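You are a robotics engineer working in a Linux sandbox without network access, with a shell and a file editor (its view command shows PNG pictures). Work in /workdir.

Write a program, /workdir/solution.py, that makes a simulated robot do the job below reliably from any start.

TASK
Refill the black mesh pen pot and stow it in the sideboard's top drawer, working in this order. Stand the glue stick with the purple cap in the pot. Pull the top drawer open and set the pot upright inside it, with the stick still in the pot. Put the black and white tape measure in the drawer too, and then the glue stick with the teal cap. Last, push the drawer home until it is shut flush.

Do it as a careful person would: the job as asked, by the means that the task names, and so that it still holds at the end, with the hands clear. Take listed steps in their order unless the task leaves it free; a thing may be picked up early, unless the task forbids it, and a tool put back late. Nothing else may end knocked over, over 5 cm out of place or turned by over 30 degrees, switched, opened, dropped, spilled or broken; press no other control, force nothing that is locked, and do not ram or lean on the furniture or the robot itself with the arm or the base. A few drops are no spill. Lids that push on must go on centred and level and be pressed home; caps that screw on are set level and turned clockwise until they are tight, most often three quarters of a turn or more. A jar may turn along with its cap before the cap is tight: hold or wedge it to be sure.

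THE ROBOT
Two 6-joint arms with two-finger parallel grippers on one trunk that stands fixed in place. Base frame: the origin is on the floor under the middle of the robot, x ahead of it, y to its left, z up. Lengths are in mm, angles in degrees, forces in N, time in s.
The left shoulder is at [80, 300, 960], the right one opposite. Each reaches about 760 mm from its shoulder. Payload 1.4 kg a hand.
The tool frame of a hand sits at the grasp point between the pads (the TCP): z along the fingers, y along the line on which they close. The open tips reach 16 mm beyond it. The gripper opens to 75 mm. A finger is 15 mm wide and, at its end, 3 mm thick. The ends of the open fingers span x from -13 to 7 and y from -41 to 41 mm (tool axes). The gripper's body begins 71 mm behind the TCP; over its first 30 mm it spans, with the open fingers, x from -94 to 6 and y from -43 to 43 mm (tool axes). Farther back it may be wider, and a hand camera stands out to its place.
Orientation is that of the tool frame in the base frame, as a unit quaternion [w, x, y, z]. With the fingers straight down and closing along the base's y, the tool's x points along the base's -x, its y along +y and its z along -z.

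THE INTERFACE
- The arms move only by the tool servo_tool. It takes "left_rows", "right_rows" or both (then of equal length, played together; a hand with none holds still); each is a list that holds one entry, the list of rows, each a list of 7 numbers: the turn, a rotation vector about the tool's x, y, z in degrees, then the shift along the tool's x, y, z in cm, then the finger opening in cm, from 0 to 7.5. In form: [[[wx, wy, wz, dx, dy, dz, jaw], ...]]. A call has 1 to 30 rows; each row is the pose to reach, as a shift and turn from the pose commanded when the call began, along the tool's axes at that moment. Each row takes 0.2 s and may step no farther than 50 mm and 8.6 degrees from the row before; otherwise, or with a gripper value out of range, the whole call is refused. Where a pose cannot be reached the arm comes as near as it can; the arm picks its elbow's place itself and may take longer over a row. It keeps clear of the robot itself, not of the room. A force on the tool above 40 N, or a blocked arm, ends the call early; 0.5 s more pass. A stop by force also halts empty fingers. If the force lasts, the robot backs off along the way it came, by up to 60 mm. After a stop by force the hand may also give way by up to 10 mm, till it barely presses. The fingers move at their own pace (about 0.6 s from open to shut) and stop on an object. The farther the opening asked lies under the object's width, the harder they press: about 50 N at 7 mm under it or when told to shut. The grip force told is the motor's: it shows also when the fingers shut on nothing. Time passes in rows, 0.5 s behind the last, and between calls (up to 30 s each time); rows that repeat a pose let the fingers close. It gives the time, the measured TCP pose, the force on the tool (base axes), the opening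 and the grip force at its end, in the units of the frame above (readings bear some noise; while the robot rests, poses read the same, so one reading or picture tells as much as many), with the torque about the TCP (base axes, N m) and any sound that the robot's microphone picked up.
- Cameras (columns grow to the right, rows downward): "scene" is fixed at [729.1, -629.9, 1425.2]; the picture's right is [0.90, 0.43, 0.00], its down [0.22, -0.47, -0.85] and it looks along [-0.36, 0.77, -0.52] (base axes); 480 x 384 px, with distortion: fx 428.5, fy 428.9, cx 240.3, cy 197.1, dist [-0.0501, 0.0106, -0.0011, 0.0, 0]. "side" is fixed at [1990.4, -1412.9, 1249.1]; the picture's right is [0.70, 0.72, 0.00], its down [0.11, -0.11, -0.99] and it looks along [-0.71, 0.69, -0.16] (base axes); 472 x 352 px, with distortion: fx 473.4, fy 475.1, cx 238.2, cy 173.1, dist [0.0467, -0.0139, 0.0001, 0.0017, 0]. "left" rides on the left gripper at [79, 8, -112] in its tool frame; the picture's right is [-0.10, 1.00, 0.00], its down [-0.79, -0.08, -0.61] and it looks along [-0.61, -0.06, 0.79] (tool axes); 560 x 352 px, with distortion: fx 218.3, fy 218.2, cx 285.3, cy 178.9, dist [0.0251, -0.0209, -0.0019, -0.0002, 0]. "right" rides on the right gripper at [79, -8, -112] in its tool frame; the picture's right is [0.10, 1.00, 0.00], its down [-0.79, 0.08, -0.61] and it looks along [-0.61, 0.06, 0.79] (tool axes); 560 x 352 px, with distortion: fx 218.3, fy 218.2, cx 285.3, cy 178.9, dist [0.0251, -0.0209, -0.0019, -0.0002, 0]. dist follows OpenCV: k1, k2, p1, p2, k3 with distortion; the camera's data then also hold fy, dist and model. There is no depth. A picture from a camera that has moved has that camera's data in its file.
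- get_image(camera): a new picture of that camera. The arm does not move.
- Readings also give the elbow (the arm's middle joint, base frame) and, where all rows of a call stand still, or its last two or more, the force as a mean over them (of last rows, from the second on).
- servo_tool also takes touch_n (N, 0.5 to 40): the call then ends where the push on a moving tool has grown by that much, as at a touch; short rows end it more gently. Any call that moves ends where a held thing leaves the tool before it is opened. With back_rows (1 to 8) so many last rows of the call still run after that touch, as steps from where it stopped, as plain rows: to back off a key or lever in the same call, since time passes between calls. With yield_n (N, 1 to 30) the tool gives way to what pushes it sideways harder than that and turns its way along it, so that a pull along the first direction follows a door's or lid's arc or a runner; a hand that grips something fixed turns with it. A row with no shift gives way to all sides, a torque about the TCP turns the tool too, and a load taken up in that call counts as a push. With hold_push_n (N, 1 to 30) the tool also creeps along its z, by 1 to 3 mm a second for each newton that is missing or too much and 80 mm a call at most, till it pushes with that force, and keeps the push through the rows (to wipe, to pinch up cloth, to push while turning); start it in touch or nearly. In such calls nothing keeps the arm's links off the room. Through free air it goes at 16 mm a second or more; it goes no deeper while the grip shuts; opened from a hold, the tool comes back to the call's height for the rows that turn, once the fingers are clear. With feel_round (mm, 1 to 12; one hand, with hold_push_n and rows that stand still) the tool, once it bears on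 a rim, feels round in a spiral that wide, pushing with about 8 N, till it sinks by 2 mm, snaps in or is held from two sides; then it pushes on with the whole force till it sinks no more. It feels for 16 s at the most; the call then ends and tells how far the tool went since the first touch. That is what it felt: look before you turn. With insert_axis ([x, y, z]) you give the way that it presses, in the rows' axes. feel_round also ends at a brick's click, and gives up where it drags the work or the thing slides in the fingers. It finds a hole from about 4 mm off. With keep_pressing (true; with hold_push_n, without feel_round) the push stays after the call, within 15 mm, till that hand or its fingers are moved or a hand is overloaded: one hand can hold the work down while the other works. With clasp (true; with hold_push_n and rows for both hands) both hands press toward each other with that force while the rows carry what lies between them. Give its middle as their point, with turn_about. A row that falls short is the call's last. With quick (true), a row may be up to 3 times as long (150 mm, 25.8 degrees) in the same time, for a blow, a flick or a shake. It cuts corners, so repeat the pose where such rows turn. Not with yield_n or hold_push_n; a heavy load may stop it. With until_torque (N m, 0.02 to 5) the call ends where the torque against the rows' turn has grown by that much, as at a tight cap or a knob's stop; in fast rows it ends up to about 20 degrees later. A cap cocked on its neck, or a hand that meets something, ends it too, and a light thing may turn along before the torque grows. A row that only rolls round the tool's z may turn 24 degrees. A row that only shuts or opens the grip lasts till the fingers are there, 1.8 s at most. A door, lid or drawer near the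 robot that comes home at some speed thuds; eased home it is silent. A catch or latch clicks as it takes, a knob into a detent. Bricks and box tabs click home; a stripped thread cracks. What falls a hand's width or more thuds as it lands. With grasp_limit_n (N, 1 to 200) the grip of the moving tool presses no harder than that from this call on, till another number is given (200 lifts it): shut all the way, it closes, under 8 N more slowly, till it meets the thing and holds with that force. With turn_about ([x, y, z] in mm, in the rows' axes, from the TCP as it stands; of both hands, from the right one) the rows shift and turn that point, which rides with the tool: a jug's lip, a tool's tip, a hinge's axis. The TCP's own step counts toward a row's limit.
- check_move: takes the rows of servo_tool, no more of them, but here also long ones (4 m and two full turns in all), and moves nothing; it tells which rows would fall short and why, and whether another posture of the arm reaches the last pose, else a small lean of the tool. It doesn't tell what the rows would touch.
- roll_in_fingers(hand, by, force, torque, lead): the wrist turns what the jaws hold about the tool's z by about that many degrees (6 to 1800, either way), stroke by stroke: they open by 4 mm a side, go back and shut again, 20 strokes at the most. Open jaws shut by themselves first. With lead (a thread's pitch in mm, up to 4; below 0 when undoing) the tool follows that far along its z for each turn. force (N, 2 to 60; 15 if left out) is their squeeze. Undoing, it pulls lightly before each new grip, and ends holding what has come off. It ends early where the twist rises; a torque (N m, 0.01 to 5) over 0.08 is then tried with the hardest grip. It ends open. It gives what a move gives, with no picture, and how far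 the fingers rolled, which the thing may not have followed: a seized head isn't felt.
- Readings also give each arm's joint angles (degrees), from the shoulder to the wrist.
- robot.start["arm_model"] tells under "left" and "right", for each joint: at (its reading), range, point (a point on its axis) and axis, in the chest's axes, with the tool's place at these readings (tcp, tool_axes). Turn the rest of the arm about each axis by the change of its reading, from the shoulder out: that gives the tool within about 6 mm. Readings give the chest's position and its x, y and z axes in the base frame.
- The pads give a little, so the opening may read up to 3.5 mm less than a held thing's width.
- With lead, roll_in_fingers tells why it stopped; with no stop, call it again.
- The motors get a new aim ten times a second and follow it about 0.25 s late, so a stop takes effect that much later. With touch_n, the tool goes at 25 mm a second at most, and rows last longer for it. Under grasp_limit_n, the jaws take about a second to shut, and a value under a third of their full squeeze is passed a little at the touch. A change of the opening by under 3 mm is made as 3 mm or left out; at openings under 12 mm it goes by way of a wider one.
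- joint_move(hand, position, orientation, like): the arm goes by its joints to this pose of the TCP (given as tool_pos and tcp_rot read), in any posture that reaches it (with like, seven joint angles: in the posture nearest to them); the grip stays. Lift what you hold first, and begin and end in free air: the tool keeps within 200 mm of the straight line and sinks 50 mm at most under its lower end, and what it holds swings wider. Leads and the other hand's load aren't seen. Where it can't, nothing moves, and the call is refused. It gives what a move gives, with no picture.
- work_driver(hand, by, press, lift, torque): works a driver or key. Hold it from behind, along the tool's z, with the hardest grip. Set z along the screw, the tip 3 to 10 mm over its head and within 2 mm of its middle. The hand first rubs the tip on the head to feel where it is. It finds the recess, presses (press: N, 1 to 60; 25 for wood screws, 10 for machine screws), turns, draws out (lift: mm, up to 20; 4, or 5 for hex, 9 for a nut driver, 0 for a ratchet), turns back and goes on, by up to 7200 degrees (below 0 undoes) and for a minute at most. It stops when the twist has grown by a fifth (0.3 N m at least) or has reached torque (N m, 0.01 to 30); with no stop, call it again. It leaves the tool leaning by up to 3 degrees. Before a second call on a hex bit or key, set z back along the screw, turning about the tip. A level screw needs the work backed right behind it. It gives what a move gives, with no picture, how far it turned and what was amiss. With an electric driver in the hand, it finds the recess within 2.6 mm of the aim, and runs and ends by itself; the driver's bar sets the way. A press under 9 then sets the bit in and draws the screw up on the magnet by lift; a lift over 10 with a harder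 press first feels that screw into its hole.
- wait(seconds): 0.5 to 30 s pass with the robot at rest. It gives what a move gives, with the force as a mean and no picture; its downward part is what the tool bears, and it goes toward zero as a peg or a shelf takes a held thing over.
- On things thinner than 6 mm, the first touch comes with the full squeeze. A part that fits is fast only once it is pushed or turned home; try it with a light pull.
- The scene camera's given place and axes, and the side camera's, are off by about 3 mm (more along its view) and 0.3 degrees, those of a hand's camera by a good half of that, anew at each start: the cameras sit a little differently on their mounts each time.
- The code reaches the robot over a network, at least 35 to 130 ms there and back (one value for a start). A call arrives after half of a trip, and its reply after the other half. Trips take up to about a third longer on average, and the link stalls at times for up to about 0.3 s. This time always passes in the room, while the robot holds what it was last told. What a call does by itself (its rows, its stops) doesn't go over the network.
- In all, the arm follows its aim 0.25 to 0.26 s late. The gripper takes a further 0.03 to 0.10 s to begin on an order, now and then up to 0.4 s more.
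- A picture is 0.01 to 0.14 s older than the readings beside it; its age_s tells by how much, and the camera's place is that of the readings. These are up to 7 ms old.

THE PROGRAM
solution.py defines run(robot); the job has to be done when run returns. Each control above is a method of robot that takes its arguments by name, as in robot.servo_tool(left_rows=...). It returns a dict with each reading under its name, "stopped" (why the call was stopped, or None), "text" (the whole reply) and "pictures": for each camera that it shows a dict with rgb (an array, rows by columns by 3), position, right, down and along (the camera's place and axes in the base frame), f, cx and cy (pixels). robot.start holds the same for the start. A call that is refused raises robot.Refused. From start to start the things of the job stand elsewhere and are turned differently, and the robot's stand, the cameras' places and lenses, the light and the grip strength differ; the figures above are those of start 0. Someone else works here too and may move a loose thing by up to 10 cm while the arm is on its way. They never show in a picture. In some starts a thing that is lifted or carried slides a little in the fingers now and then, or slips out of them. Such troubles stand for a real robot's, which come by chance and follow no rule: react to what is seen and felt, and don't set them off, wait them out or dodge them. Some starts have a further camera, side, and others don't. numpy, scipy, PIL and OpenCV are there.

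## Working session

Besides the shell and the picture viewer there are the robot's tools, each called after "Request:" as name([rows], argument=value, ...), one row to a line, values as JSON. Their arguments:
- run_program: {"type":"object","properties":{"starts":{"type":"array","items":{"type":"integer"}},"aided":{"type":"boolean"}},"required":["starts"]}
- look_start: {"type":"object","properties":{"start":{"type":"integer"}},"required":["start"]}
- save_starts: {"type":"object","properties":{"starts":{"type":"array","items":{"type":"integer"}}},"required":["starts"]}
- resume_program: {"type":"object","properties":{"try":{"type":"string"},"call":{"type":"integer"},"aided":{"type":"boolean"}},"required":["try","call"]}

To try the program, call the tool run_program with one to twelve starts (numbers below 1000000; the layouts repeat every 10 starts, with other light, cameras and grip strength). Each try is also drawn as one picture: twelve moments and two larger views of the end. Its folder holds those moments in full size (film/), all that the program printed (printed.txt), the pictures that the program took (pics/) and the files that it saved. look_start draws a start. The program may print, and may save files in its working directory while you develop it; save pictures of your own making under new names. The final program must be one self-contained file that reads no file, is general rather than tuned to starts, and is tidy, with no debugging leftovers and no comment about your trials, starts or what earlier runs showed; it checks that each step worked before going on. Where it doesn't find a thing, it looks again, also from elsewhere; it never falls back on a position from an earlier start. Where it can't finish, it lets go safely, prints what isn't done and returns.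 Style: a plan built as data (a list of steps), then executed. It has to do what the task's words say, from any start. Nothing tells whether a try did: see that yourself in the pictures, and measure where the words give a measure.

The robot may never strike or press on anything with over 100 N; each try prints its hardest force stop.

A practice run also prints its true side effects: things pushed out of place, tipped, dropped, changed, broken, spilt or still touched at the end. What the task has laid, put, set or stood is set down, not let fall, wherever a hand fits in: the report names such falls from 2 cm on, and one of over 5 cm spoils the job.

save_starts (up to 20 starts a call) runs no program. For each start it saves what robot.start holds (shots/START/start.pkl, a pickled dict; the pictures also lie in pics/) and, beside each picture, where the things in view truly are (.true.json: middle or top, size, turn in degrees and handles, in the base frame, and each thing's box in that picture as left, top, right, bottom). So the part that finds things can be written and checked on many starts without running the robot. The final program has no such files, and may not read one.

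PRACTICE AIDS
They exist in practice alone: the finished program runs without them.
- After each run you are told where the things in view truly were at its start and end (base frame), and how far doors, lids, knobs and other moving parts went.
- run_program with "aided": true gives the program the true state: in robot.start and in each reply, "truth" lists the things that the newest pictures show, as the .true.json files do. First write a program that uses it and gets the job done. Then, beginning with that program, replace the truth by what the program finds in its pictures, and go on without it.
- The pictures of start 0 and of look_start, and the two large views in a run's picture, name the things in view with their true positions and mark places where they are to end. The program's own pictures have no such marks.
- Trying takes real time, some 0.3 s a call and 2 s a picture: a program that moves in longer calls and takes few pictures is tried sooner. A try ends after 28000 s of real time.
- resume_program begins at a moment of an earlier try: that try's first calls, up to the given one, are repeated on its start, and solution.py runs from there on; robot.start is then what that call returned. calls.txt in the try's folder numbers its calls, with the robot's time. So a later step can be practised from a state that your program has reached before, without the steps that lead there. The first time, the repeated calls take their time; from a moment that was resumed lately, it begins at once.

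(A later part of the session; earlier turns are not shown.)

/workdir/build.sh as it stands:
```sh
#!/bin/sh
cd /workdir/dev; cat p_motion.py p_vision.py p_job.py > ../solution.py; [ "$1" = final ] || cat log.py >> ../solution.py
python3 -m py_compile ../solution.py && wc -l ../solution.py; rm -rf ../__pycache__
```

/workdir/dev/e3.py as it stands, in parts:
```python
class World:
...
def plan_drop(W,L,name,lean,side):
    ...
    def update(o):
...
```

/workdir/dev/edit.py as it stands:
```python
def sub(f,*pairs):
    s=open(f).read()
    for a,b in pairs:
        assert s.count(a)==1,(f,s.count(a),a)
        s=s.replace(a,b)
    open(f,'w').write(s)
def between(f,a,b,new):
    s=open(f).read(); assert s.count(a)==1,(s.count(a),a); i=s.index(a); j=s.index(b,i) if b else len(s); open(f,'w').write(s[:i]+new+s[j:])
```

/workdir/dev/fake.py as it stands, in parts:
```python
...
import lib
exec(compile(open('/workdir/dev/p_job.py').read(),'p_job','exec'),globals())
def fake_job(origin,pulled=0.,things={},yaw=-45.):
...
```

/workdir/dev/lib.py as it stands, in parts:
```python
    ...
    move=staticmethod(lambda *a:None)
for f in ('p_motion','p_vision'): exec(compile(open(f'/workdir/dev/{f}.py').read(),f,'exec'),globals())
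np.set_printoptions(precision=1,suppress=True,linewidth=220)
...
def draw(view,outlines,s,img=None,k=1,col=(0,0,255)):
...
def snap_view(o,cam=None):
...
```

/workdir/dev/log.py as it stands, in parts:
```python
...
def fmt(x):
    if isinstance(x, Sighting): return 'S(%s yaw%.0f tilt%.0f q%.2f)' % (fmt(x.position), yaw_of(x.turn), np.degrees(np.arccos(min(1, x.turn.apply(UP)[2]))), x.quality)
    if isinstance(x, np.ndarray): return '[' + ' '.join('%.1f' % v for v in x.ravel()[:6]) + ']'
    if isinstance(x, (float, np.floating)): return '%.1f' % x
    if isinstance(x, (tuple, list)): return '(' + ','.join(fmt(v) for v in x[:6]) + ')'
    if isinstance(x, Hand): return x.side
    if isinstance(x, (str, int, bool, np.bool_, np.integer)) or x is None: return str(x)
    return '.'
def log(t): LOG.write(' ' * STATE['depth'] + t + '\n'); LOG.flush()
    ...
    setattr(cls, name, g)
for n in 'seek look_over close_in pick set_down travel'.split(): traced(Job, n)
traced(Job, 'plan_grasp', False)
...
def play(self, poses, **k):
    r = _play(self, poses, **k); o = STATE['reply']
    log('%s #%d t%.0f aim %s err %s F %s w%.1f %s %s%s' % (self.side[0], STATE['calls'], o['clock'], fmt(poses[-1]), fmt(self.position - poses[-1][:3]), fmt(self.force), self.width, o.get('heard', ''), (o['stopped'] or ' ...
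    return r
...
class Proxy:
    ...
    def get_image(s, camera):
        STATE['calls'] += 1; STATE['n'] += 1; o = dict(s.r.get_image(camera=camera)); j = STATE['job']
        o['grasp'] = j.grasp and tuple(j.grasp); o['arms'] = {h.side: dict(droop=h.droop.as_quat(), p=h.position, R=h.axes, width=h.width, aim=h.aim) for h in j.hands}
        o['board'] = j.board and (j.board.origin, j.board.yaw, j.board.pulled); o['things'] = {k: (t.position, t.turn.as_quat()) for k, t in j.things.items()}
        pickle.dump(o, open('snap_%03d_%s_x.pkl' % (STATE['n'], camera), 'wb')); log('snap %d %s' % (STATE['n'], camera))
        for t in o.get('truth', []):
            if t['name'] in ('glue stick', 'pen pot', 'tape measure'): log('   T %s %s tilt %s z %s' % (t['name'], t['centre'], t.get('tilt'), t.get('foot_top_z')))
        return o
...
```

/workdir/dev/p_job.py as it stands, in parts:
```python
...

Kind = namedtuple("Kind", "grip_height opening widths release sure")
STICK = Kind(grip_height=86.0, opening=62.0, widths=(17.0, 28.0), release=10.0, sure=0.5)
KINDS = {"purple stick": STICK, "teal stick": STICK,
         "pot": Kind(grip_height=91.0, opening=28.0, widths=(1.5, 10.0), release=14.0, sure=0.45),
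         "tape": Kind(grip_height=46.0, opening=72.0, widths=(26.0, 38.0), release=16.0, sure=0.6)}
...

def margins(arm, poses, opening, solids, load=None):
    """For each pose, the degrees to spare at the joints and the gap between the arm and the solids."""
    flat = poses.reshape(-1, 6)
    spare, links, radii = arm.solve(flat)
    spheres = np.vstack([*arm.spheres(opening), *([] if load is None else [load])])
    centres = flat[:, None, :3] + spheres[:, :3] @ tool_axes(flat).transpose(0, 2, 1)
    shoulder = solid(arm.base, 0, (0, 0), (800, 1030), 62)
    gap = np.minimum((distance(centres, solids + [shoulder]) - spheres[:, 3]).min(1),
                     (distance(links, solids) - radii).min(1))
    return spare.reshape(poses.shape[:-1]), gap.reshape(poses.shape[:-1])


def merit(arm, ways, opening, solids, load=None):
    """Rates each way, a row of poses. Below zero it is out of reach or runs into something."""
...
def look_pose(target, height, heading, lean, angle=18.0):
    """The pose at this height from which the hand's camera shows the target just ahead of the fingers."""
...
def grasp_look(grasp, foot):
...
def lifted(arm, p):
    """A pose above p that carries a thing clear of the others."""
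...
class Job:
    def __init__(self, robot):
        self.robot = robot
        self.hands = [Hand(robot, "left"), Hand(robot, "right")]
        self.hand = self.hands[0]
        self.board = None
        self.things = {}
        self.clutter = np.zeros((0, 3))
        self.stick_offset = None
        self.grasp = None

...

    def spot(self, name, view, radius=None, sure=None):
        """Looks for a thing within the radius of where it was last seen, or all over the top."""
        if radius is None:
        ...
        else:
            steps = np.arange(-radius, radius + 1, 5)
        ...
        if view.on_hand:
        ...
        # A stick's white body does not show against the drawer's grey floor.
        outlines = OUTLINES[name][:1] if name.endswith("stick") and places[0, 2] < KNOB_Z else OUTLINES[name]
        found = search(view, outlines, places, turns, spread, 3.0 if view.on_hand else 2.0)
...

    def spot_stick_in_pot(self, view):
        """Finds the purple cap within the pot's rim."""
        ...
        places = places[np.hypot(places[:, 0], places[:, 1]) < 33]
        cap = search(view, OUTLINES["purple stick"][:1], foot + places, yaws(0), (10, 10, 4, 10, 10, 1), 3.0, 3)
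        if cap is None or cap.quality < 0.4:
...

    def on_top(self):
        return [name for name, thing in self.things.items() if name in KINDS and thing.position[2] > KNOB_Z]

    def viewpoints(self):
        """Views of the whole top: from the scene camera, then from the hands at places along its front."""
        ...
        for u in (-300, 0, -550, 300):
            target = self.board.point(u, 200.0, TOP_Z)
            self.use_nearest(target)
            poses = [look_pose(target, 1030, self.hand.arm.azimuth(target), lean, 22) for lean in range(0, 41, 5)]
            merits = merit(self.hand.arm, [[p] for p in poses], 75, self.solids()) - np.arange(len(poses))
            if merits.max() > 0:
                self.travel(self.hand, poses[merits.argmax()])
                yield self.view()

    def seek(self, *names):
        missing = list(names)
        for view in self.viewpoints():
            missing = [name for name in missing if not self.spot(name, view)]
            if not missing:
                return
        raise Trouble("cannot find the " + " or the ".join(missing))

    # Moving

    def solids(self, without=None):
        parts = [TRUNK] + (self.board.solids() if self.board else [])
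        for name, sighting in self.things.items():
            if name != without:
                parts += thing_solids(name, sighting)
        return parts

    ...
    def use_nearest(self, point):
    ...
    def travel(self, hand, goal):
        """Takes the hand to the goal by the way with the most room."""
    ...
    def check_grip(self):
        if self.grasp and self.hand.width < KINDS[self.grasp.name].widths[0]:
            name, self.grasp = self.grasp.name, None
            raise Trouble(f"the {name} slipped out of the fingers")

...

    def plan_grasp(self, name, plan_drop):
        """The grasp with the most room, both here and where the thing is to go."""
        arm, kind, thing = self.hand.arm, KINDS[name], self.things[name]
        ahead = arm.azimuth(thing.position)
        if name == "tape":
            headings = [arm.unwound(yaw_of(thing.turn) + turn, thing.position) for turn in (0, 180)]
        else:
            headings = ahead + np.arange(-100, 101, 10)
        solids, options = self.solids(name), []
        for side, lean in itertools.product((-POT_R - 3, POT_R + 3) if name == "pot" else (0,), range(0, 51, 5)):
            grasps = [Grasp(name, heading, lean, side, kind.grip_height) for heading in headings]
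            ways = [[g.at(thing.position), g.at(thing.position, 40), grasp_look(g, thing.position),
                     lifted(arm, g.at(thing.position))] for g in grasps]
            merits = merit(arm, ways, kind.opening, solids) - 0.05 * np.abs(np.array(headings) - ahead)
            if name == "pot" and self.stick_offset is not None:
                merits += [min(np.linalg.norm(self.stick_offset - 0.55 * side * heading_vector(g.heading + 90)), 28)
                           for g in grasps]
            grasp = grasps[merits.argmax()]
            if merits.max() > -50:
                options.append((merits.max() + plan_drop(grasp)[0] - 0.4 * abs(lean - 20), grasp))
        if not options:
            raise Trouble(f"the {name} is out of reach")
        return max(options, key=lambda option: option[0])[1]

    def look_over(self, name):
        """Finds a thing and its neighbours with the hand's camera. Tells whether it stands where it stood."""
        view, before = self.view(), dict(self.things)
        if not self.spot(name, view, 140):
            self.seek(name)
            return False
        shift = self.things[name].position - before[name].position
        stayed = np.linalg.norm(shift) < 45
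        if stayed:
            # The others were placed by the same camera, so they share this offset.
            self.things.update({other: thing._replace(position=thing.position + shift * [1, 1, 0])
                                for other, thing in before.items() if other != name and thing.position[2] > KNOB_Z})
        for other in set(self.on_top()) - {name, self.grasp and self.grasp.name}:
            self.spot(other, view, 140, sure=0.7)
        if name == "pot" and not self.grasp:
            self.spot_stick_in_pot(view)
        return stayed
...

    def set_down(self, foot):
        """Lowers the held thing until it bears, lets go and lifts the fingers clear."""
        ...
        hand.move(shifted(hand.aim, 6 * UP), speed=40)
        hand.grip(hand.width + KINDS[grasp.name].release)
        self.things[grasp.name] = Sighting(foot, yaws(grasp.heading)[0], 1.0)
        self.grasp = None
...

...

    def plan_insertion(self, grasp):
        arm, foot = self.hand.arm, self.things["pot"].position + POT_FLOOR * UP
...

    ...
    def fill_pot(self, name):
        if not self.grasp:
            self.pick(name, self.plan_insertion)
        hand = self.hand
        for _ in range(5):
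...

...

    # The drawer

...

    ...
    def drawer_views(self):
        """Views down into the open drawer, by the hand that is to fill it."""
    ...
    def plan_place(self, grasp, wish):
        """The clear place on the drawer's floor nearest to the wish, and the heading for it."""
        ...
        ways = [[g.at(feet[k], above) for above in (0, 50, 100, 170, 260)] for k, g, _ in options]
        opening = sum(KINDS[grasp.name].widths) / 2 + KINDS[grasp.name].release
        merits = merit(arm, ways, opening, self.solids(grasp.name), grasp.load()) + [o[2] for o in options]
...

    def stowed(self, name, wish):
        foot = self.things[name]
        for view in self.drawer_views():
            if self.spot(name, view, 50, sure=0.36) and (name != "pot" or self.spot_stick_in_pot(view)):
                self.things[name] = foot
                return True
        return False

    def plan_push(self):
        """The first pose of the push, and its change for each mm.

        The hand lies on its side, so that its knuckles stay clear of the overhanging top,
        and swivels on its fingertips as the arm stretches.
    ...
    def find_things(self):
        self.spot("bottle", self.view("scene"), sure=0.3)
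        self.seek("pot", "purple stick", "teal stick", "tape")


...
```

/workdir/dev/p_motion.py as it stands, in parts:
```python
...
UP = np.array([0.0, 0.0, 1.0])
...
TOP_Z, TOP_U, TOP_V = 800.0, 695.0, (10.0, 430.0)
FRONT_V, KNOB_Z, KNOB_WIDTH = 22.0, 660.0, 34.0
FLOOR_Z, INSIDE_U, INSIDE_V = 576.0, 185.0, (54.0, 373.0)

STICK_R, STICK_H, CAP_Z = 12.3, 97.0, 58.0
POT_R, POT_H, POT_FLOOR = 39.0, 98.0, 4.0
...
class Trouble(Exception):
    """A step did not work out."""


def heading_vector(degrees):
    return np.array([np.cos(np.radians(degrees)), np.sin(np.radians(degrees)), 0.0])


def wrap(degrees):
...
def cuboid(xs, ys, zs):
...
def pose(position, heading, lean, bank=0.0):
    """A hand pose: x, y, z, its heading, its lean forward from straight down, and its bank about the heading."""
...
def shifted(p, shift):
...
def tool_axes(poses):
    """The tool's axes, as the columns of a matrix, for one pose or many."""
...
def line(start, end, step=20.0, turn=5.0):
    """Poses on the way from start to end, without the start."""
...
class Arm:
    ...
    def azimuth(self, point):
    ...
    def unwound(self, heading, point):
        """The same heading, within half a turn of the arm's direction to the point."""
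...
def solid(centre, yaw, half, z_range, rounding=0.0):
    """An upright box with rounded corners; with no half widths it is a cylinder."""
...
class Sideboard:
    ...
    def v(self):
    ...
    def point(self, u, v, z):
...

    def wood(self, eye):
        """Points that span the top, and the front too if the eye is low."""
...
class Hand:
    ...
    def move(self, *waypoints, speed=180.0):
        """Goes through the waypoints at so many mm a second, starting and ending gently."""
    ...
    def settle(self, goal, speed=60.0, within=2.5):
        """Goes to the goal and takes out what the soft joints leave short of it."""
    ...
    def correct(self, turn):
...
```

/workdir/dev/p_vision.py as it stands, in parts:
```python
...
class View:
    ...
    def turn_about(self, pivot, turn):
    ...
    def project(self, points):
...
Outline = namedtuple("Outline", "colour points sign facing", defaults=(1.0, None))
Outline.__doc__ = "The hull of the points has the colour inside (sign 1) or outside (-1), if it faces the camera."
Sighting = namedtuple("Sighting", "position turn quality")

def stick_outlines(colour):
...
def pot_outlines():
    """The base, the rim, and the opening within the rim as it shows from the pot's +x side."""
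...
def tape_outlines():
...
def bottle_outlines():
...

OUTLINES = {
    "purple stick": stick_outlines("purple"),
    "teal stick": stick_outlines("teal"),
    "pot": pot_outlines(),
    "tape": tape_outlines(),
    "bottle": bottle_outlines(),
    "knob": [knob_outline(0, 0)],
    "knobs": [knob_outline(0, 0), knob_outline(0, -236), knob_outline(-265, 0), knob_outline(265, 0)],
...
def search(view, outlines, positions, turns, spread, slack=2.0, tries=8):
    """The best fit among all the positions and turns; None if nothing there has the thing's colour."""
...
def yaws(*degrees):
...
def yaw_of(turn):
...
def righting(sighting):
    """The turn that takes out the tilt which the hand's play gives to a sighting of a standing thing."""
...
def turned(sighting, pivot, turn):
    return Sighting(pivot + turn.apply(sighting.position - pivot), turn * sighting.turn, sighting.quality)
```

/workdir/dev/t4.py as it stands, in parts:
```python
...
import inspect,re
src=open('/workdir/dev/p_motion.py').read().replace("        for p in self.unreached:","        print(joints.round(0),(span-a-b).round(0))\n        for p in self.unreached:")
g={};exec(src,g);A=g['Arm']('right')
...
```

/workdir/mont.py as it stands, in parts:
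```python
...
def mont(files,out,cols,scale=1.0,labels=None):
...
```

```bash
cd /workdir; awk '/=== stow \(tape/{f=1} /=== stow \(teal/{f=0} f' runs/011_start8/log.txt | grep -av "glue stick\|pen pot" | tail -32 | cut -c1-150
```

```text
  < spot (tape,.,20) True S([236.6 526.9 798.3] yaw-94 tilt0 q0.80) raw S([238.4 521.8 798.6] yaw-94 tilt4 q0.80) droop [4.5 -6.9 -1.7]
  l #107 t171 aim [236.6 526.9 844.3 89.2 20.0 0.0] err [0.1 1.1 2.9] F [-0.1 0.5 1.8] w72.0  
  l #108 t172 aim [236.5 525.8 841.4 89.2 20.0 0.0] err [-0.2 1.1 3.0] F [-0.5 -0.1 1.8] w72.0  
  snap 23 left
     T tape measure [230.0, 545.0, 833.0] tilt 1 z [800.0, 867.0]
  < spot (tape,.,20) True S([234.7 525.0 795.8] yaw-90 tilt0 q0.79) raw S([233.4 523.9 795.9] yaw-90 tilt2 q0.79) droop [5.5 -7.8 -2.1]
 < close_in  True 
 l #110 t174 aim [236.5 525.8 841.4 89.2 20.0 0.0] err [-0.5 1.4 2.7] F [-1.3 -0.1 1.1] w31.8  
 l #111 t176 aim [236.5 525.8 871.4 89.2 20.0 0.0] err [-6.0 -5.3 -8.1] F [-1.2 -0.2 -4.8] w31.8  
 l #112 t178 aim [218.0 502.1 971.4 89.2 20.0 0.0] err [-5.1 -5.0 -10.1] F [1.3 0.0 -4.3] w31.8  
> travel (left,[454.1 72.1 880.1 -60.0 20.0 0.0])
 l #113 t185 aim [454.1 72.1 880.1 -60.0 20.0 0.0] err [-7.3 5.1 -6.4] F [-1.3 0.5 -2.5] w31.8  
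l #114 t188 aim [454.1 72.1 730.1 -60.0 20.0 0.0] err [-6.7 4.0 -1.9] F [0.8 0.0 -1.2] w31.6  
l #115 t190 aim [454.1 72.1 685.1 -60.0 20.0 0.0] err [-10.2 5.3 -3.3] F [-3.4 1.6 -0.8] w31.6  
l #116 t191 aim [464.2 66.7 688.4 -60.0 20.0 0.0] err [-8.5 4.4 -4.3] F [-2.4 2.2 -0.4] w31.6  
> set_down ([454.1 72.1 576.0])
 l #117 t193 aim [464.2 66.7 643.4 -60.0 20.0 0.0] err [-10.0 4.5 -2.0] F [-4.0 1.1 1.1] w31.6  
 l #118 t194 aim [464.2 66.7 639.4 -60.0 20.0 0.0] err [-9.5 4.2 1.9] F [-5.1 2.2 4.0] w31.6  
 l #119 t195 aim [464.2 66.7 635.4 -60.0 20.0 0.0] err [-9.4 4.4 5.8] F [-5.4 1.6 5.3] w31.6  
 l #120 t196 aim [464.2 66.7 631.4 -60.0 20.0 0.0] err [-8.7 3.8 9.5] F [-6.1 1.9 7.6] w31.6  
 l #121 t197 aim [464.2 66.7 637.4 -60.0 20.0 0.0] err [-8.7 3.8 3.6] F [-3.0 1.2 4.7] w31.6  
 l #122 t199 aim [464.2 66.7 637.4 -60.0 20.0 0.0] err [-0.3 -0.7 4.1] F [-2.1 0.4 2.1] w47.6  
 l #123 t202 aim [464.2 66.7 702.4 -60.0 20.0 0.0] err [-2.1 0.8 -6.4] F [2.8 -1.0 -1.0] w47.6  
l #124 t204 aim [454.1 72.1 880.1 -60.0 20.0 0.0] err [-2.8 2.6 -7.7] F [-0.7 0.4 -1.8] w47.6  
=== stow -> None board ([532.9 109.7 0.0],-44.4,257.0)
=== stowed (tape,(-40,185))
> travel (left,[412.8 65.3 900.0 -33.6 5.0 0.0])
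 l #125 t207 aim [412.8 65.3 900.0 -33.6 5.0 0.0] err [-0.8 0.4 2.7] F [-3.1 2.0 0.0] w74.6  
snap 24 left
   T tape measure [454.0, 66.0, 609.0] tilt 1 z [575.0, 643.0]
< spot (tape,.,50) True S([440.3 44.8 583.3] yaw125 tilt0 q0.80) raw S([452.2 48.4 584.4] yaw125 tilt2 q0.80) droop [6.7 -6.8 -2.3]
=== stowed -> True board ([532.9 109.7 0.0],-44.4,257.0)
```

```bash
cd /workdir/dev; cp p_job.py p_job_v1.py; cp p_vision.py p_vision_v1.py; cp p_motion.py p_motion_v1.py; cat > ed.py <<'E'
from edit import *
sub('p_motion.py',
("STICK_R, STICK_H, CAP_Z = 12.3, 97.0, 58.0","STICK_R, STICK_H, CAP_Z, LYING_GRIP = 12.3, 97.0, 58.0, 78.0"),
('''    """A step did not work out."""
''','''    """A step did not work out."""


class Missing(Trouble):
    """A thing is not to be found on the sideboard's top."""
'''))
sub('p_vision.py',
('''Sighting = namedtuple("Sighting", "position turn quality")''','''Sighting = namedtuple("Sighting", "position turn quality form", defaults=(None,))'''),
('''OUTLINES = {
    "purple stick": stick_outlines("purple"),
    "teal stick": stick_outlines("teal"),
    "pot": pot_outlines(),
    "tape": tape_outlines(),
    "bottle": bottle_outlines(),
''','''def toppled(outlines, axis, shift):
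    """The outlines of a thing that has fallen over about one of its axes."""
    turn = Rotation.from_euler(axis, 90, degrees=True)
    return [o._replace(points=turn.apply(o.points) + shift, facing=None if o.facing is None else turn.apply(o.facing))
            for o in outlines]


OUTLINES = {
'''),
('''    return Sighting(pivot + turn.apply(sighting.position - pivot), turn * sighting.turn, sighting.quality)''',
'''    return sighting._replace(position=pivot + turn.apply(sighting.position - pivot), turn=turn * sighting.turn)'''))
between('p_job.py','Kind = namedtuple','def margins','''Grip = namedtuple("Grip", "height opening widths release leans sides", defaults=(range(0, 51, 5), (0,)))
Grip.__doc__ = "How high to take a thing, how wide to open, the widths that show a hold, and how far to let go."
Form = namedtuple("Form", "outlines tiers sure grip is_round", defaults=(None, False))
Form.__doc__ = """One way for a thing to rest, about its foot. It takes up tiers (half length, rounding, low, high),
and a sighting of it counts from the quality sure on."""


def stick_forms(colour):
    outlines = stick_outlines(colour)
    return [Form(outlines, [(0, STICK_R, 0, STICK_H)], 0.5, Grip(86, 62, (17, 28), 10), is_round=True),
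            Form(toppled(outlines, "y", (-LYING_GRIP, 0, STICK_R)), [(65, STICK_R, 0, 25)], 0.55,
                 Grip(20, 48, (17, 28), 10, range(-25, 46, 5)))]


# Each thing as it stands, and as it lies after a fall.
FORMS = {
    "purple stick": stick_forms("purple"),
    "teal stick": stick_forms("teal"),
    "pot": [Form(pot_outlines(), [(0, 40, 0, 102)], 0.45, Grip(91, 28, (1.5, 10), 14, sides=(-42, 42)), is_round=True)],
    "tape": [Form(tape_outlines(), [(22, 17, 0, 67)], 0.6, Grip(46, 72, (26, 38), 16)),
             Form(toppled(tape_outlines()[::3], "x", (0, 32, 16)), [(0, 38, 0, 32)], 0.6,
                  Grip(22, 75, (55, 71), 10, range(0, 31, 5)))],
    "bottle": [Form(bottle_outlines(), [(24, 29, 0, 135), (16, 24, 0, 165), (0, 22, 0, 200), (40, 19, 195, 275)], 0.3)],
    "sponge": [Form([Outline("green", cuboid((-50, 50), (-35, 35), (24, 32)))], [(18, 35, 0, 25)], 0.4)],
}


class Grasp(namedtuple("Grasp", "name form heading lean side height")):
    """The hand's attitude, and how far to the left of the thing's foot and above it the pads sit."""

    def at(self, foot, above=0.0):
        beside = self.side * heading_vector(self.heading + 90)
        return pose(foot + beside + (self.height + above) * UP, self.heading, self.lean)

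    def load(self):
        """Spheres round the held thing, in tool axes."""
        half, radius, low, high = self.form.tiers[0]
        inset = min(radius, (high - low) / 2)
        centres = np.unique(cuboid(np.linspace(-half, half, 4), (0,), np.linspace(low + inset, high - inset, 4)), axis=0)
        hand = self._replace(heading=0).at(np.zeros(3))
        return np.c_[(centres - hand[:3]) @ tool_axes(hand), np.full(len(centres), radius)]


def thing_solids(thing):
    z = thing.position[2]
    return [solid(thing.position, yaw_of(thing.turn), (half, 0), (z + low, z + high), radius)
            for half, radius, low, high in thing.form.tiers]


''')
between('p_job.py','    def spot(self','    def spot_stick_in_pot','''    def around(self, name, radius):
        """Places within the radius of where a thing was last seen."""
        steps = np.arange(-radius, radius + 1, 5)
        x, y, z = self.things[name].position
        return cuboid(x + steps, y + steps, (TOP_Z if z > KNOB_Z else FLOOR_Z,))

    def spot(self, name, view, places, sure=None, form=None):
        """Looks for a thing at the places, and notes where and how it rests. Tells whether it is there."""
        if name != "pot" and "pot" in self.things:
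            places = places[np.linalg.norm(places - self.things["pot"].position, axis=1) > 42]
        forms = [form] if form else FORMS[name] if name in self.fallen else FORMS[name][:1]
        found = max(filter(None, (sight_form(view, form, places) for form in forms)),
                    key=lambda sighting: sighting.quality, default=None)
        if found is None or found.quality < (sure or found.form.sure):
            return False
        pivot, turn = self.hand.position if view.on_hand else found.position, righting(found)
        self.things[name] = turned(found, pivot, turn)
        if view.on_hand and found.quality > 0.6 and found.form is FORMS[name][0]:
            view.turn_about(pivot, turn ** 0.7)
            self.hand.correct(turn ** 0.7)
        return True

''')
sub('p_job.py',
('def margins(','''def sight_form(view, form, places):
    """The best sighting of a thing in this form at the places, or None."""
    # A stick's white body does not show against the drawer's grey floor.
    by_cap = places[0, 2] < KNOB_Z and form.outlines[0].colour in ("purple", "teal")
    heights = [-12, 0, 12] if view.on_hand else [0]
    if view.on_hand and not form.is_round and form.tiers[0][3] < 30:
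        heights.append(30)  # A lying stick may rest on the sponge.
    front = np.degrees(np.arctan2(-view.axes[1, 2], -view.axes[0, 2]))
    found = search(view, form.outlines[:1] if by_cap else form.outlines, np.vstack([places + z * UP for z in heights]),
                   yaws(front) if form.is_round else yaws(*range(0, 360, 15)),
                   (30, 30, 10, 2, 2, 30) if view.on_hand else (30, 30, 2, 1, 1, 30), 3.0 if view.on_hand else 2.0)
    return found and found._replace(form=form)


def margins('''),
('''        self.things = {}
''','''        self.things = {}
        self.fallen = set()
        self.home = None
'''),
('''search(view, OUTLINES["purple stick"][:1], foot''','''search(view, stick_outlines("purple")[:1], foot'''),
('if name in KINDS and thing','if thing.form.grip and thing'),
('''        missing = list(names)
        for view in self.viewpoints():
            missing = [name for name in missing if not self.spot(name, view)]
            if not missing:
                return
        raise Trouble("cannot find the " + " or the ".join(missing))
''','''        missing = list(names)
        for name in missing:
            self.things.pop(name, None)
        for view in self.viewpoints():
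            missing = [name for name in missing if not self.spot(name, view, self.board.top())]
            if not missing:
                return
        self.fallen.update(missing)
        raise Missing("cannot find the " + " or the ".join(missing))
'''),
('''    def solids(self, without=None):''','''    def solids(self, *without):'''),
('''            if name != without:
                parts += thing_solids(name, sighting)''','''            if name not in without:
                parts += thing_solids(sighting)'''),
('''KINDS[self.grasp.name].widths[0]:
            name, self.grasp = self.grasp.name, None
''','''self.grasp.form.grip.widths[0]:
            name, self.grasp = self.grasp.name, None
            self.fallen.add(name)
            del self.things[name]
            self.hand.move(shifted(self.hand.aim, max(0, TOP_Z + 150 - self.hand.aim[2]) * UP), speed=80)
'''))
between('p_job.py','    def plan_grasp','    def set_down','''    def plan_grasp(self, name, plan_drop):
        """The grasp with the most room, both here and where the thing is to go."""
        arm, thing = self.hand.arm, self.things[name]
        grip, foot, ahead = thing.form.grip, thing.position, arm.azimuth(thing.position)
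        fans = ([ahead + np.arange(-100, 101, 10)] if thing.form.is_round else
                [np.array([arm.unwound(yaw_of(thing.turn) + turn, foot)]) for turn in (0, 180)])
        solids, options = [part for part in self.solids(name) if part[-1] > TOP_Z], []
        for headings, side, lean in itertools.product(fans, grip.sides, grip.leans):
            grasps = [Grasp(name, thing.form, heading, lean, side, grip.height) for heading in headings]
            ways = [[g.at(foot), g.at(foot, 40), grasp_look(g, foot), lifted(arm, g.at(foot))] for g in grasps]
            merits = merit(arm, ways, grip.opening, solids) - 0.05 * np.abs(headings - ahead)
            if name == "pot":
                merits += [min(np.linalg.norm(self.stick_offset - 0.55 * side * heading_vector(g.heading + 90)), 28)
                           for g in grasps]
            grasp = grasps[merits.argmax()]
            if merits.max() > -70:
                options.append((merits.max() + plan_drop(grasp)[0] - 0.4 * abs(lean - 20), grasp))
        if not options:
            raise Trouble(f"the {name} is out of reach")
        return max(options, key=lambda option: option[0])[1]

    def look_over(self, name):
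        """Finds a thing and its neighbours with the hand's camera. Tells whether it rests as it did."""
        view, before = self.view(), dict(self.things)
        if not self.spot(name, view, self.around(name, 140)):
            self.seek(name)
            return False
        shift = self.things[name].position - before[name].position
        stayed = np.linalg.norm(shift) < 45 and self.things[name].form is before[name].form
        if stayed:
            # The others were placed by the same camera, so they share this offset.
            self.things.update({other: thing._replace(position=thing.position + shift * [1, 1, 0])
                                for other, thing in before.items() if other != name and thing.position[2] > KNOB_Z})
        for other in set(self.on_top()) - {name, self.grasp and self.grasp.name}:
            self.spot(other, view, self.around(other, 140), sure=0.7)
        if name == "pot" and not self.grasp:
            self.spot_stick_in_pot(view)
        return stayed

    def close_in(self, grasp):
        """Brings the open fingers round the thing, steering by the hand's camera."""
        hand, name = self.hand, grasp.name
        self.travel(hand, grasp.at(self.things[name].position, 50))
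        for above, within in ((38, 6.0), (0, 4.0)):
            for _ in range(3):
                if not (hand.settle(grasp.at(self.things[name].position, above))
                        and self.spot(name, self.view(), self.around(name, 20), 0.4, grasp.form)):
                    return False
                off = grasp.at(self.things[name].position, above)[:3] - hand.position
                if np.linalg.norm(off * [1, 1, 0.3 if above else 0.6]) < within:
                    break
            if np.linalg.norm(off) > 12:
                return False
        return True

    def pick(self, name, plan_drop):
        if name not in self.on_top():
            self.seek(name)
        for _ in range(6):
            self.use_nearest(self.things[name].position)
            hand = self.hand
            grasp = self.plan_grasp(name, plan_drop)
            grip = grasp.form.grip
            hand.jaw = grip.opening
            self.travel(hand, grasp_look(grasp, self.things[name].position))
            if not self.look_over(name):
                continue
            grasp = self.plan_grasp(name, plan_drop)
            if self.close_in(grasp):
                hand.grip(0)
                if grip.widths[0] < hand.width < grip.widths[1]:
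                    break
                hand.grip(grip.opening)
            hand.move(shifted(hand.aim, 70 * UP), speed=60)
        else:
            raise Trouble(f"cannot get hold of the {name}")
        height = np.clip(hand.position[2] - TOP_Z, grip.height - 20, grip.height + 15)
        self.grasp = grasp._replace(side=np.sign(grasp.side) * POT_R, height=height)
        for goal, speed in ((shifted(hand.aim, 30 * UP), 50), (lifted(hand.arm, hand.aim), 100)):
            hand.move(goal, speed=speed)
            self.check_grip()

''')
sub('p_job.py',
('''        hand.grip(hand.width + KINDS[grasp.name].release)
        self.things[grasp.name] = Sighting(foot, yaws(grasp.heading)[0], 1.0)''','''        hand.grip(min(hand.width + grasp.form.grip.release, 75))
        self.things[grasp.name] = Sighting(foot, yaws(grasp.heading)[0], 1.0, grasp.form)'''),
('self.stick_offset = None','self.stick_offset = np.zeros(3)'))
between('p_job.py','    def plan_insertion','    # The drawer','''    def plan_standing(self, grasp):
        """Where and in what attitude to stand a lying stick up again: a quarter turn about the jaws' line."""
        arm = self.hand.arm
        cap_ahead = abs(wrap(yaw_of(self.things[grasp.name].turn) - grasp.heading)) < 90
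        upright = grasp._replace(form=FORMS[grasp.name][0], lean=grasp.lean + (90 if cap_ahead else -90),
                                 height=LYING_GRIP)
        feet = self.home * [1, 1, 0] + cuboid((0, -30, 30), (0, -30, 30), (TOP_Z,))
        options = [(upright._replace(heading=arm.azimuth(foot) + turn), foot)
                   for foot in feet for turn in range(-120, 121, 15)]
        merits = merit(arm, [[g.at(foot), g.at(foot, 110)] for g, foot in options], 34, self.solids(grasp.name))
        merits -= [0.1 * np.linalg.norm(foot - self.home) + 0.03 * abs(g.heading - grasp.heading) for g, foot in options]
        return merits.max(), *options[merits.argmax()]

    def stand_up(self):
        _, self.grasp, foot = self.plan_standing(self.grasp)
        self.travel(self.hand, self.grasp.at(foot, 110))
        self.hand.settle(self.grasp.at(foot, 40))
        self.set_down(foot)

    def plan_insertion(self, grasp):
        if not grasp.form.is_round:
            return self.plan_standing(grasp)
        arm, foot = self.hand.arm, self.things["pot"].position + POT_FLOOR * UP
        turns = np.arange(-90, 91, 10)
        grasps = [grasp._replace(heading=arm.azimuth(foot) + turn) for turn in turns]
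        ways = [[g.at(foot), g.at(foot, 120), self.pot_look(g)] for g in grasps]
        merits = merit(arm, ways, 34, self.solids("pot", grasp.name)) - 0.05 * np.abs(turns)
        return merits.max(), grasps[merits.argmax()]

    def pot_look(self, grasp):
        """A pose from which the pot shows beside the held stick."""
        foot = self.things["pot"].position - 75 * heading_vector(grasp.heading + 90)
        return look_pose(foot + 50 * UP, grasp.at(foot, 130)[2], grasp.heading, grasp.lean, 13)

    def fill_pot(self, name):
        if "pot" not in self.things:
            self.seek("pot")
        for _ in range(4):
            if not self.grasp and not self.take(name, self.plan_insertion):
                return
            if self.grasp.form.is_round:
                break
            self.stand_up()
        else:
            raise Trouble(f"the {name} does not stay standing")
        hand = self.hand
        for _ in range(5):
            self.grasp = self.plan_insertion(self.grasp)[1]
            self.travel(hand, self.pot_look(self.grasp))
            if not self.look_over("pot"):
                continue
            hand.settle(shifted(self.grasp.at(self.things["pot"].position, 122),
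                                -70 * heading_vector(self.grasp.heading + 40)), speed=90)
            self.check_grip()
            if self.spot("pot", self.view(), self.around("pot", 20), 0.35):
                break
        else:
            raise Trouble("cannot get over the pot")
        foot = self.things["pot"].position
        hand.settle(self.grasp.at(foot, 118))
        self.set_down(np.r_[foot[:2], TOP_Z + POT_FLOOR])
        del self.things[name]

    def pot_filled(self, name):
        for turn in (0, -30, 30):
            self.look_down(self.things["pot"].position + 50 * UP, 975, turn)
            view = self.view()
            if self.spot("pot", view, self.around("pot", 140)) and self.spot_stick_in_pot(view):
                return True
        self.fallen.add(name)
        return False

''')
sub('p_job.py',
('''    def set_down(self''','''    def take(self, name, plan_drop):
        """Picks a thing off the top. Tells if it is not there: it may have fallen where it was to go."""
        try:
            self.pick(name, plan_drop)
        except Missing as missing:
            print(missing)
        return self.grasp is not None

    def set_down(self'''),
('''            target = self.board.point(u, 200.0, TOP_Z)
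            self.use_nearest(target)
            poses = [look_pose(target, 1030, self.hand.arm.azimuth(target), lean, 22) for lean in range(0, 41, 5)]
            merits = merit(self.hand.arm, [[p] for p in poses], 75, self.solids()) - np.arange(len(poses))
            if merits.max() > 0:
                self.travel(self.hand, poses[merits.argmax()])
                yield self.view()
''','''            target = self.board.point(u, 200.0, TOP_Z)
            if not self.grasp:
                self.use_nearest(target)
            if self.look_down(target, 1030):
                yield self.view()
'''),
('''    def viewpoints(self):''','''    def look_down(self, target, height, turn=0):
        """Takes the hand to where its camera shows the target from above. Tells whether there is such a pose."""
        arm = self.hand.arm
        options = cuboid(range(turn - 30, turn + 31, 15), [self.grasp.lean] if self.grasp else range(0, 41, 5), (0,))
        poses = np.array([look_pose(target, height, arm.azimuth(target) + t, lean, 20) for t, lean, _ in options])
        merits = merit(arm, poses[:, None], 75, self.solids()) - 0.2 * np.abs(options - [turn, 0, 0]).sum(1)
        if merits.max() > 0:
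            self.travel(self.hand, poses[merits.argmax()])
        return merits.max() > 0

    def viewpoints(self):'''),
('''sum(KINDS[grasp.name].widths) / 2 + KINDS[grasp.name].release''','''np.mean(grasp.form.grip.widths) + grasp.form.grip.release'''),
('''        if not self.grasp:
            self.pick(name, lambda grasp: self.plan_place(grasp, wish))
''','''        if not self.grasp and not self.take(name, lambda grasp: self.plan_place(grasp, wish)):
            return
'''),
('''        self.spot("bottle", self.view("scene"), sure=0.3)
        self.seek("pot", "purple stick", "teal stick", "tape")
''','''        view = self.view("scene")
        for name in ("bottle", "sponge"):
            self.spot(name, view, self.board.top())
        self.seek("pot", "purple stick", "teal stick", "tape")
        self.home = self.things["purple stick"].position
'''))
between('p_job.py','    def stowed','    def plan_push','''    def stowed(self, name, wish):
        placed = self.things.get(name)
        for view in self.drawer_views():
            if (self.spot(name, view, self.around(name, 50), 0.36) if placed else
                    self.spot(name, view, self.board.floor())) and (name != "pot" or self.spot_stick_in_pot(view)):
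                self.things[name] = placed or self.things[name]
                return True
        self.things.pop(name, None)
        self.fallen.add(name)
        return False

''')
sub('p_motion.py',('''    def wood(self, eye):''','''    def top(self):
        return self.point(*cuboid(np.arange(-TOP_U, TOP_U, 6), np.arange(*TOP_V, 6), (TOP_Z,)).T)

    def floor(self):
        """Points of the drawer's floor, as far as it is drawn out."""
        return self.point(*cuboid(np.arange(-INSIDE_U, INSIDE_U, 5),
                                  np.arange(INSIDE_V[0] - self.pulled, 40, 5), (FLOOR_Z,)).T)

    def wood(self, eye):'''))
sub('log.py',("fmt(x.position), yaw_of(x.turn)","('lying ' if x.form and not any(x.form is f[0] for f in FORMS.values()) else '') + fmt(x.position), yaw_of(x.turn)"),
("o['grasp'] = j.grasp and tuple(j.grasp);","o['grasp'] = j.grasp and (j.grasp.name,) + tuple(j.grasp)[2:]; o['forms'] = {k: [f is t.form for f in FORMS[k]].index(True) for k, t in j.things.items()};"),
("    if isinstance(x, np.ndarray): return","    if isinstance(x, Form): return 'form'\n    if isinstance(x, np.ndarray): return"),
("for n in 'seek ","for n in 'stand_up seek "),
("    log('%s #%d t%.0f","    g = STATE['job'].grasp if 'job' in STATE else None; held = ''\n    if g and 'truth' in o:\n        c = [t for t in o['truth'] if t['name'] in ('glue stick', 'pen pot', 'tape measure') and np.linalg.norm(t['centre'] - self.position) < 90]\n        held = ''.join(' H[%s %s/%s]' % (t['name'][:3], fmt((t['centre'] - self.position) @ self.axes), t.get('tilt')) for t in c)\n    log('%s #%d t%.0f"),
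("'' if r else ' RESYNC'))","held + ('' if r else ' RESYNC')))"))
sub('lib.py',("('p_motion','p_vision')","('p_motion','p_vision','p_job')"))
sub('show.py',("OUTLINES[name]","FORMS[name][o2.get('forms',{}).get(name,0)].outlines"))
E
python3 ed.py && grep -n "KINDS\|OUTLINES" p_job.py p_vision.py; cat > t8.py <<'E'
from lib import *
from util import mont
import time
ims=[];L=[]
for run,ns in (('014_start0',(9,10,12)),('014_start2',(8,9,10)),('014_start5',(7,8,9)),('014_start7',(9,10,12))):
  for n in ns:
    o=load(run,n); v=snap_view(o); b=Sideboard(*o['board']); t0=time.time(); img=draw(v,[],None); r=[]
    for name,k,col in (('purple stick',0,(0,255,0)),('purple stick',1,(0,0,255)),('sponge',0,(255,0,0))):
        s=sight_form(v,FORMS[name][k],b.top())
        if s: draw(v,s.form.outlines,s,img,1,col); r.append('%s yaw%.0f q%.2f'%(s.position+(s.turn.apply([-30,0,12]) if k else 0),yaw_of(s.turn),s.quality))
    print(run,n,r,[t['centre'] for t in o['truth'] if t['name']=='glue stick' and t['tilt']>40],'%.1fs'%(time.time()-t0)); ims.append(img);L.append(run+':%d'%n)
mont(ims,'/workdir/view/a.png',3,1,labels=L)
E
python3 t8.py
```

```text
p_vision.py:125:OUTLINES = {
p_vision.py:258:    fits = [refine(view, OUTLINES["sideboard"], origin, turn, (60, 60, 2, 0.2, 0.2, 5), 50)
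p_vision.py:269:    found = search(view, OUTLINES[outlines], near + board.point(*steps.T) - board.origin, turns, spread, 4.0, 4)
014_start0 9 ['[773.4  47.3 800. ] yaw-68 q0.34', '[514.5 431.5 811.8] yaw-131 q0.89', '[642.3 578.1 800.1] yaw157 q0.45'] [[516.0, 424.0, 813.0]] 1.0s
014_start0 10 ['[644.2 188.2 807.2] yaw-165 q0.41', '[518.2 428.7 806.9] yaw-129 q0.90', '[616.6 530.2 794.9] yaw140 q0.48'] [[516.0, 424.0, 813.0]] 3.5s
014_start0 12 ['[659.5 547.4 788.3] yaw-137 q0.29', '[527.4 435.  798.1] yaw-127 q0.87', '[623.8 541.6 798.6] yaw37 q0.47'] [[516.0, 424.0, 813.0]] 2.9s
014_start2 8 ['[577.9 199.1 800. ] yaw-74 q0.48', '[560.7 303.2 811.9] yaw-84 q0.88', '[370.5 412.7 799.9] yaw134 q0.67'] [[565.0, 298.0, 812.0]] 0.8s
014_start2 9 ['[606.1 335.4 813.1] yaw-158 q0.26', '[550.3 268.4 780.1] yaw-88 q0.54', '[511.2 533.4 796.5] yaw130 q0.60'] [[565.0, 298.0, 812.0]] 2.9s
014_start2 10 ['[ 883.5 -138.5  814.1] yaw174 q0.27', '[535.7 297.7 799.5] yaw-87 q0.77', '[535.3 559.4 817. ] yaw44 q0.67'] [[565.0, 298.0, 812.0]] 3.1s
014_start5 7 ['[610.1 289.4 814.1] yaw136 q0.44', '[442.1 399.5 846. ] yaw-143 q0.76', '[640.8 570.4 832.2] yaw24 q0.38'] [[432.0, 384.0, 843.0]] 3.1s
014_start5 8 ['[689.8 169.4 800. ] yaw-111 q0.35', '[439.7 427.5 811.8] yaw-143 q0.84', '[592.2 580.1 799.9] yaw46 q0.71'] [[432.0, 384.0, 843.0]] 1.0s
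014_start5 9 ['[494.5 399.7 799.9] yaw-165 q0.26', '[453.7 389.9 845.6] yaw-145 q0.86', '[652.6 577.7 827.9] yaw30 q0.69'] [[432.0, 384.0, 843.0]] 3.3s
014_start7 9 ['[727.  198.8 800.1] yaw-70 q0.30', '[448.5 495.1 811.9] yaw179 q0.66', '[441.5 379.7 800. ] yaw44 q0.44'] [[447.0, 496.0, 813.0]] 1.0s
014_start7 10 ['[685.9 255.1 791.1] yaw-165 q0.26', '[460.  508.  800.7] yaw177 q0.85', '[610.2 584.  840.6] yaw45 q0.56'] [[447.0, 496.0, 813.0]] 3.1s
014_start7 12 ['[640.9 627.7 811.4] yaw-129 q0.29', '[457.  512.4 806.1] yaw177 q0.88', '[380.1 411.5 852.2] yaw43 q0.56'] [[447.0, 496.0, 813.0]] 2.7s
```

```bash
cd /workdir/dev; cat > t9.py <<'E'
from lib import *
from util import mont
ims=[]
for run,n in (('014_start2',9),('014_start5',9),('014_start7',10),('014_start0',9)):
    o=load(run,n); v=snap_view(o); b=Sideboard(*o['board']); t=[t for t in o['truth'] if t['name']=='sponge'][0]
    c=np.array([*t['centre'][:2],800.])
    best=[]
    for a in (36,39,42,45,48,51):
      for bb in (30,33,36):
        out=[Outline("green", cuboid((-a,a), (-bb,bb), (25, 32)))]
        s=search(v,out,c+cuboid(range(-20,21,10),range(-20,21,10),(0,)),yaws(*range(0,180,15)),(30,30,3,2,2,30),3.,2)
        best.append((round(s.quality,2),a,bb,round(yaw_of(s.turn)),s))
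    best.sort(key=lambda x:-x[0]); print([x[:4] for x in best[:5]])
    q,a,bb,_,s=best[0]; img=draw(v,[Outline("green", cuboid((-a,a), (-bb,bb), (25, 32)))],s,k=3); x,y=(v.project(c)*3).astype(int); ims.append(np.pad(img,((200,200),(200,200),(0,0)))[y:y+400,x:x+400])
mont(ims,'/workdir/view/a.png',4,1)
E
python3 t9.py
```

```text
[(np.float64(0.95), 45, 30, 134), (np.float64(0.74), 39, 30, 134), (np.float64(0.71), 48, 30, 134), (np.float64(0.69), 51, 30, 134), (np.float64(0.46), 36, 33, 45)]
[(np.float64(0.88), 48, 33, 131), (np.float64(0.83), 51, 33, 133), (np.float64(0.71), 48, 30, 131), (np.float64(0.7), 45, 33, 132), (np.float64(0.68), 42, 33, 131)]
[(np.float64(0.98), 45, 30, 135), (np.float64(0.94), 48, 33, 135), (np.float64(0.85), 45, 33, 135), (np.float64(0.78), 42, 30, 135), (np.float64(0.77), 36, 30, 135)]
[(np.float64(1.0), 42, 30, 138), (np.float64(1.0), 42, 33, 137), (np.float64(1.0), 45, 30, 136), (np.float64(1.0), 45, 33, 136), (np.float64(1.0), 48, 30, 135)]
```

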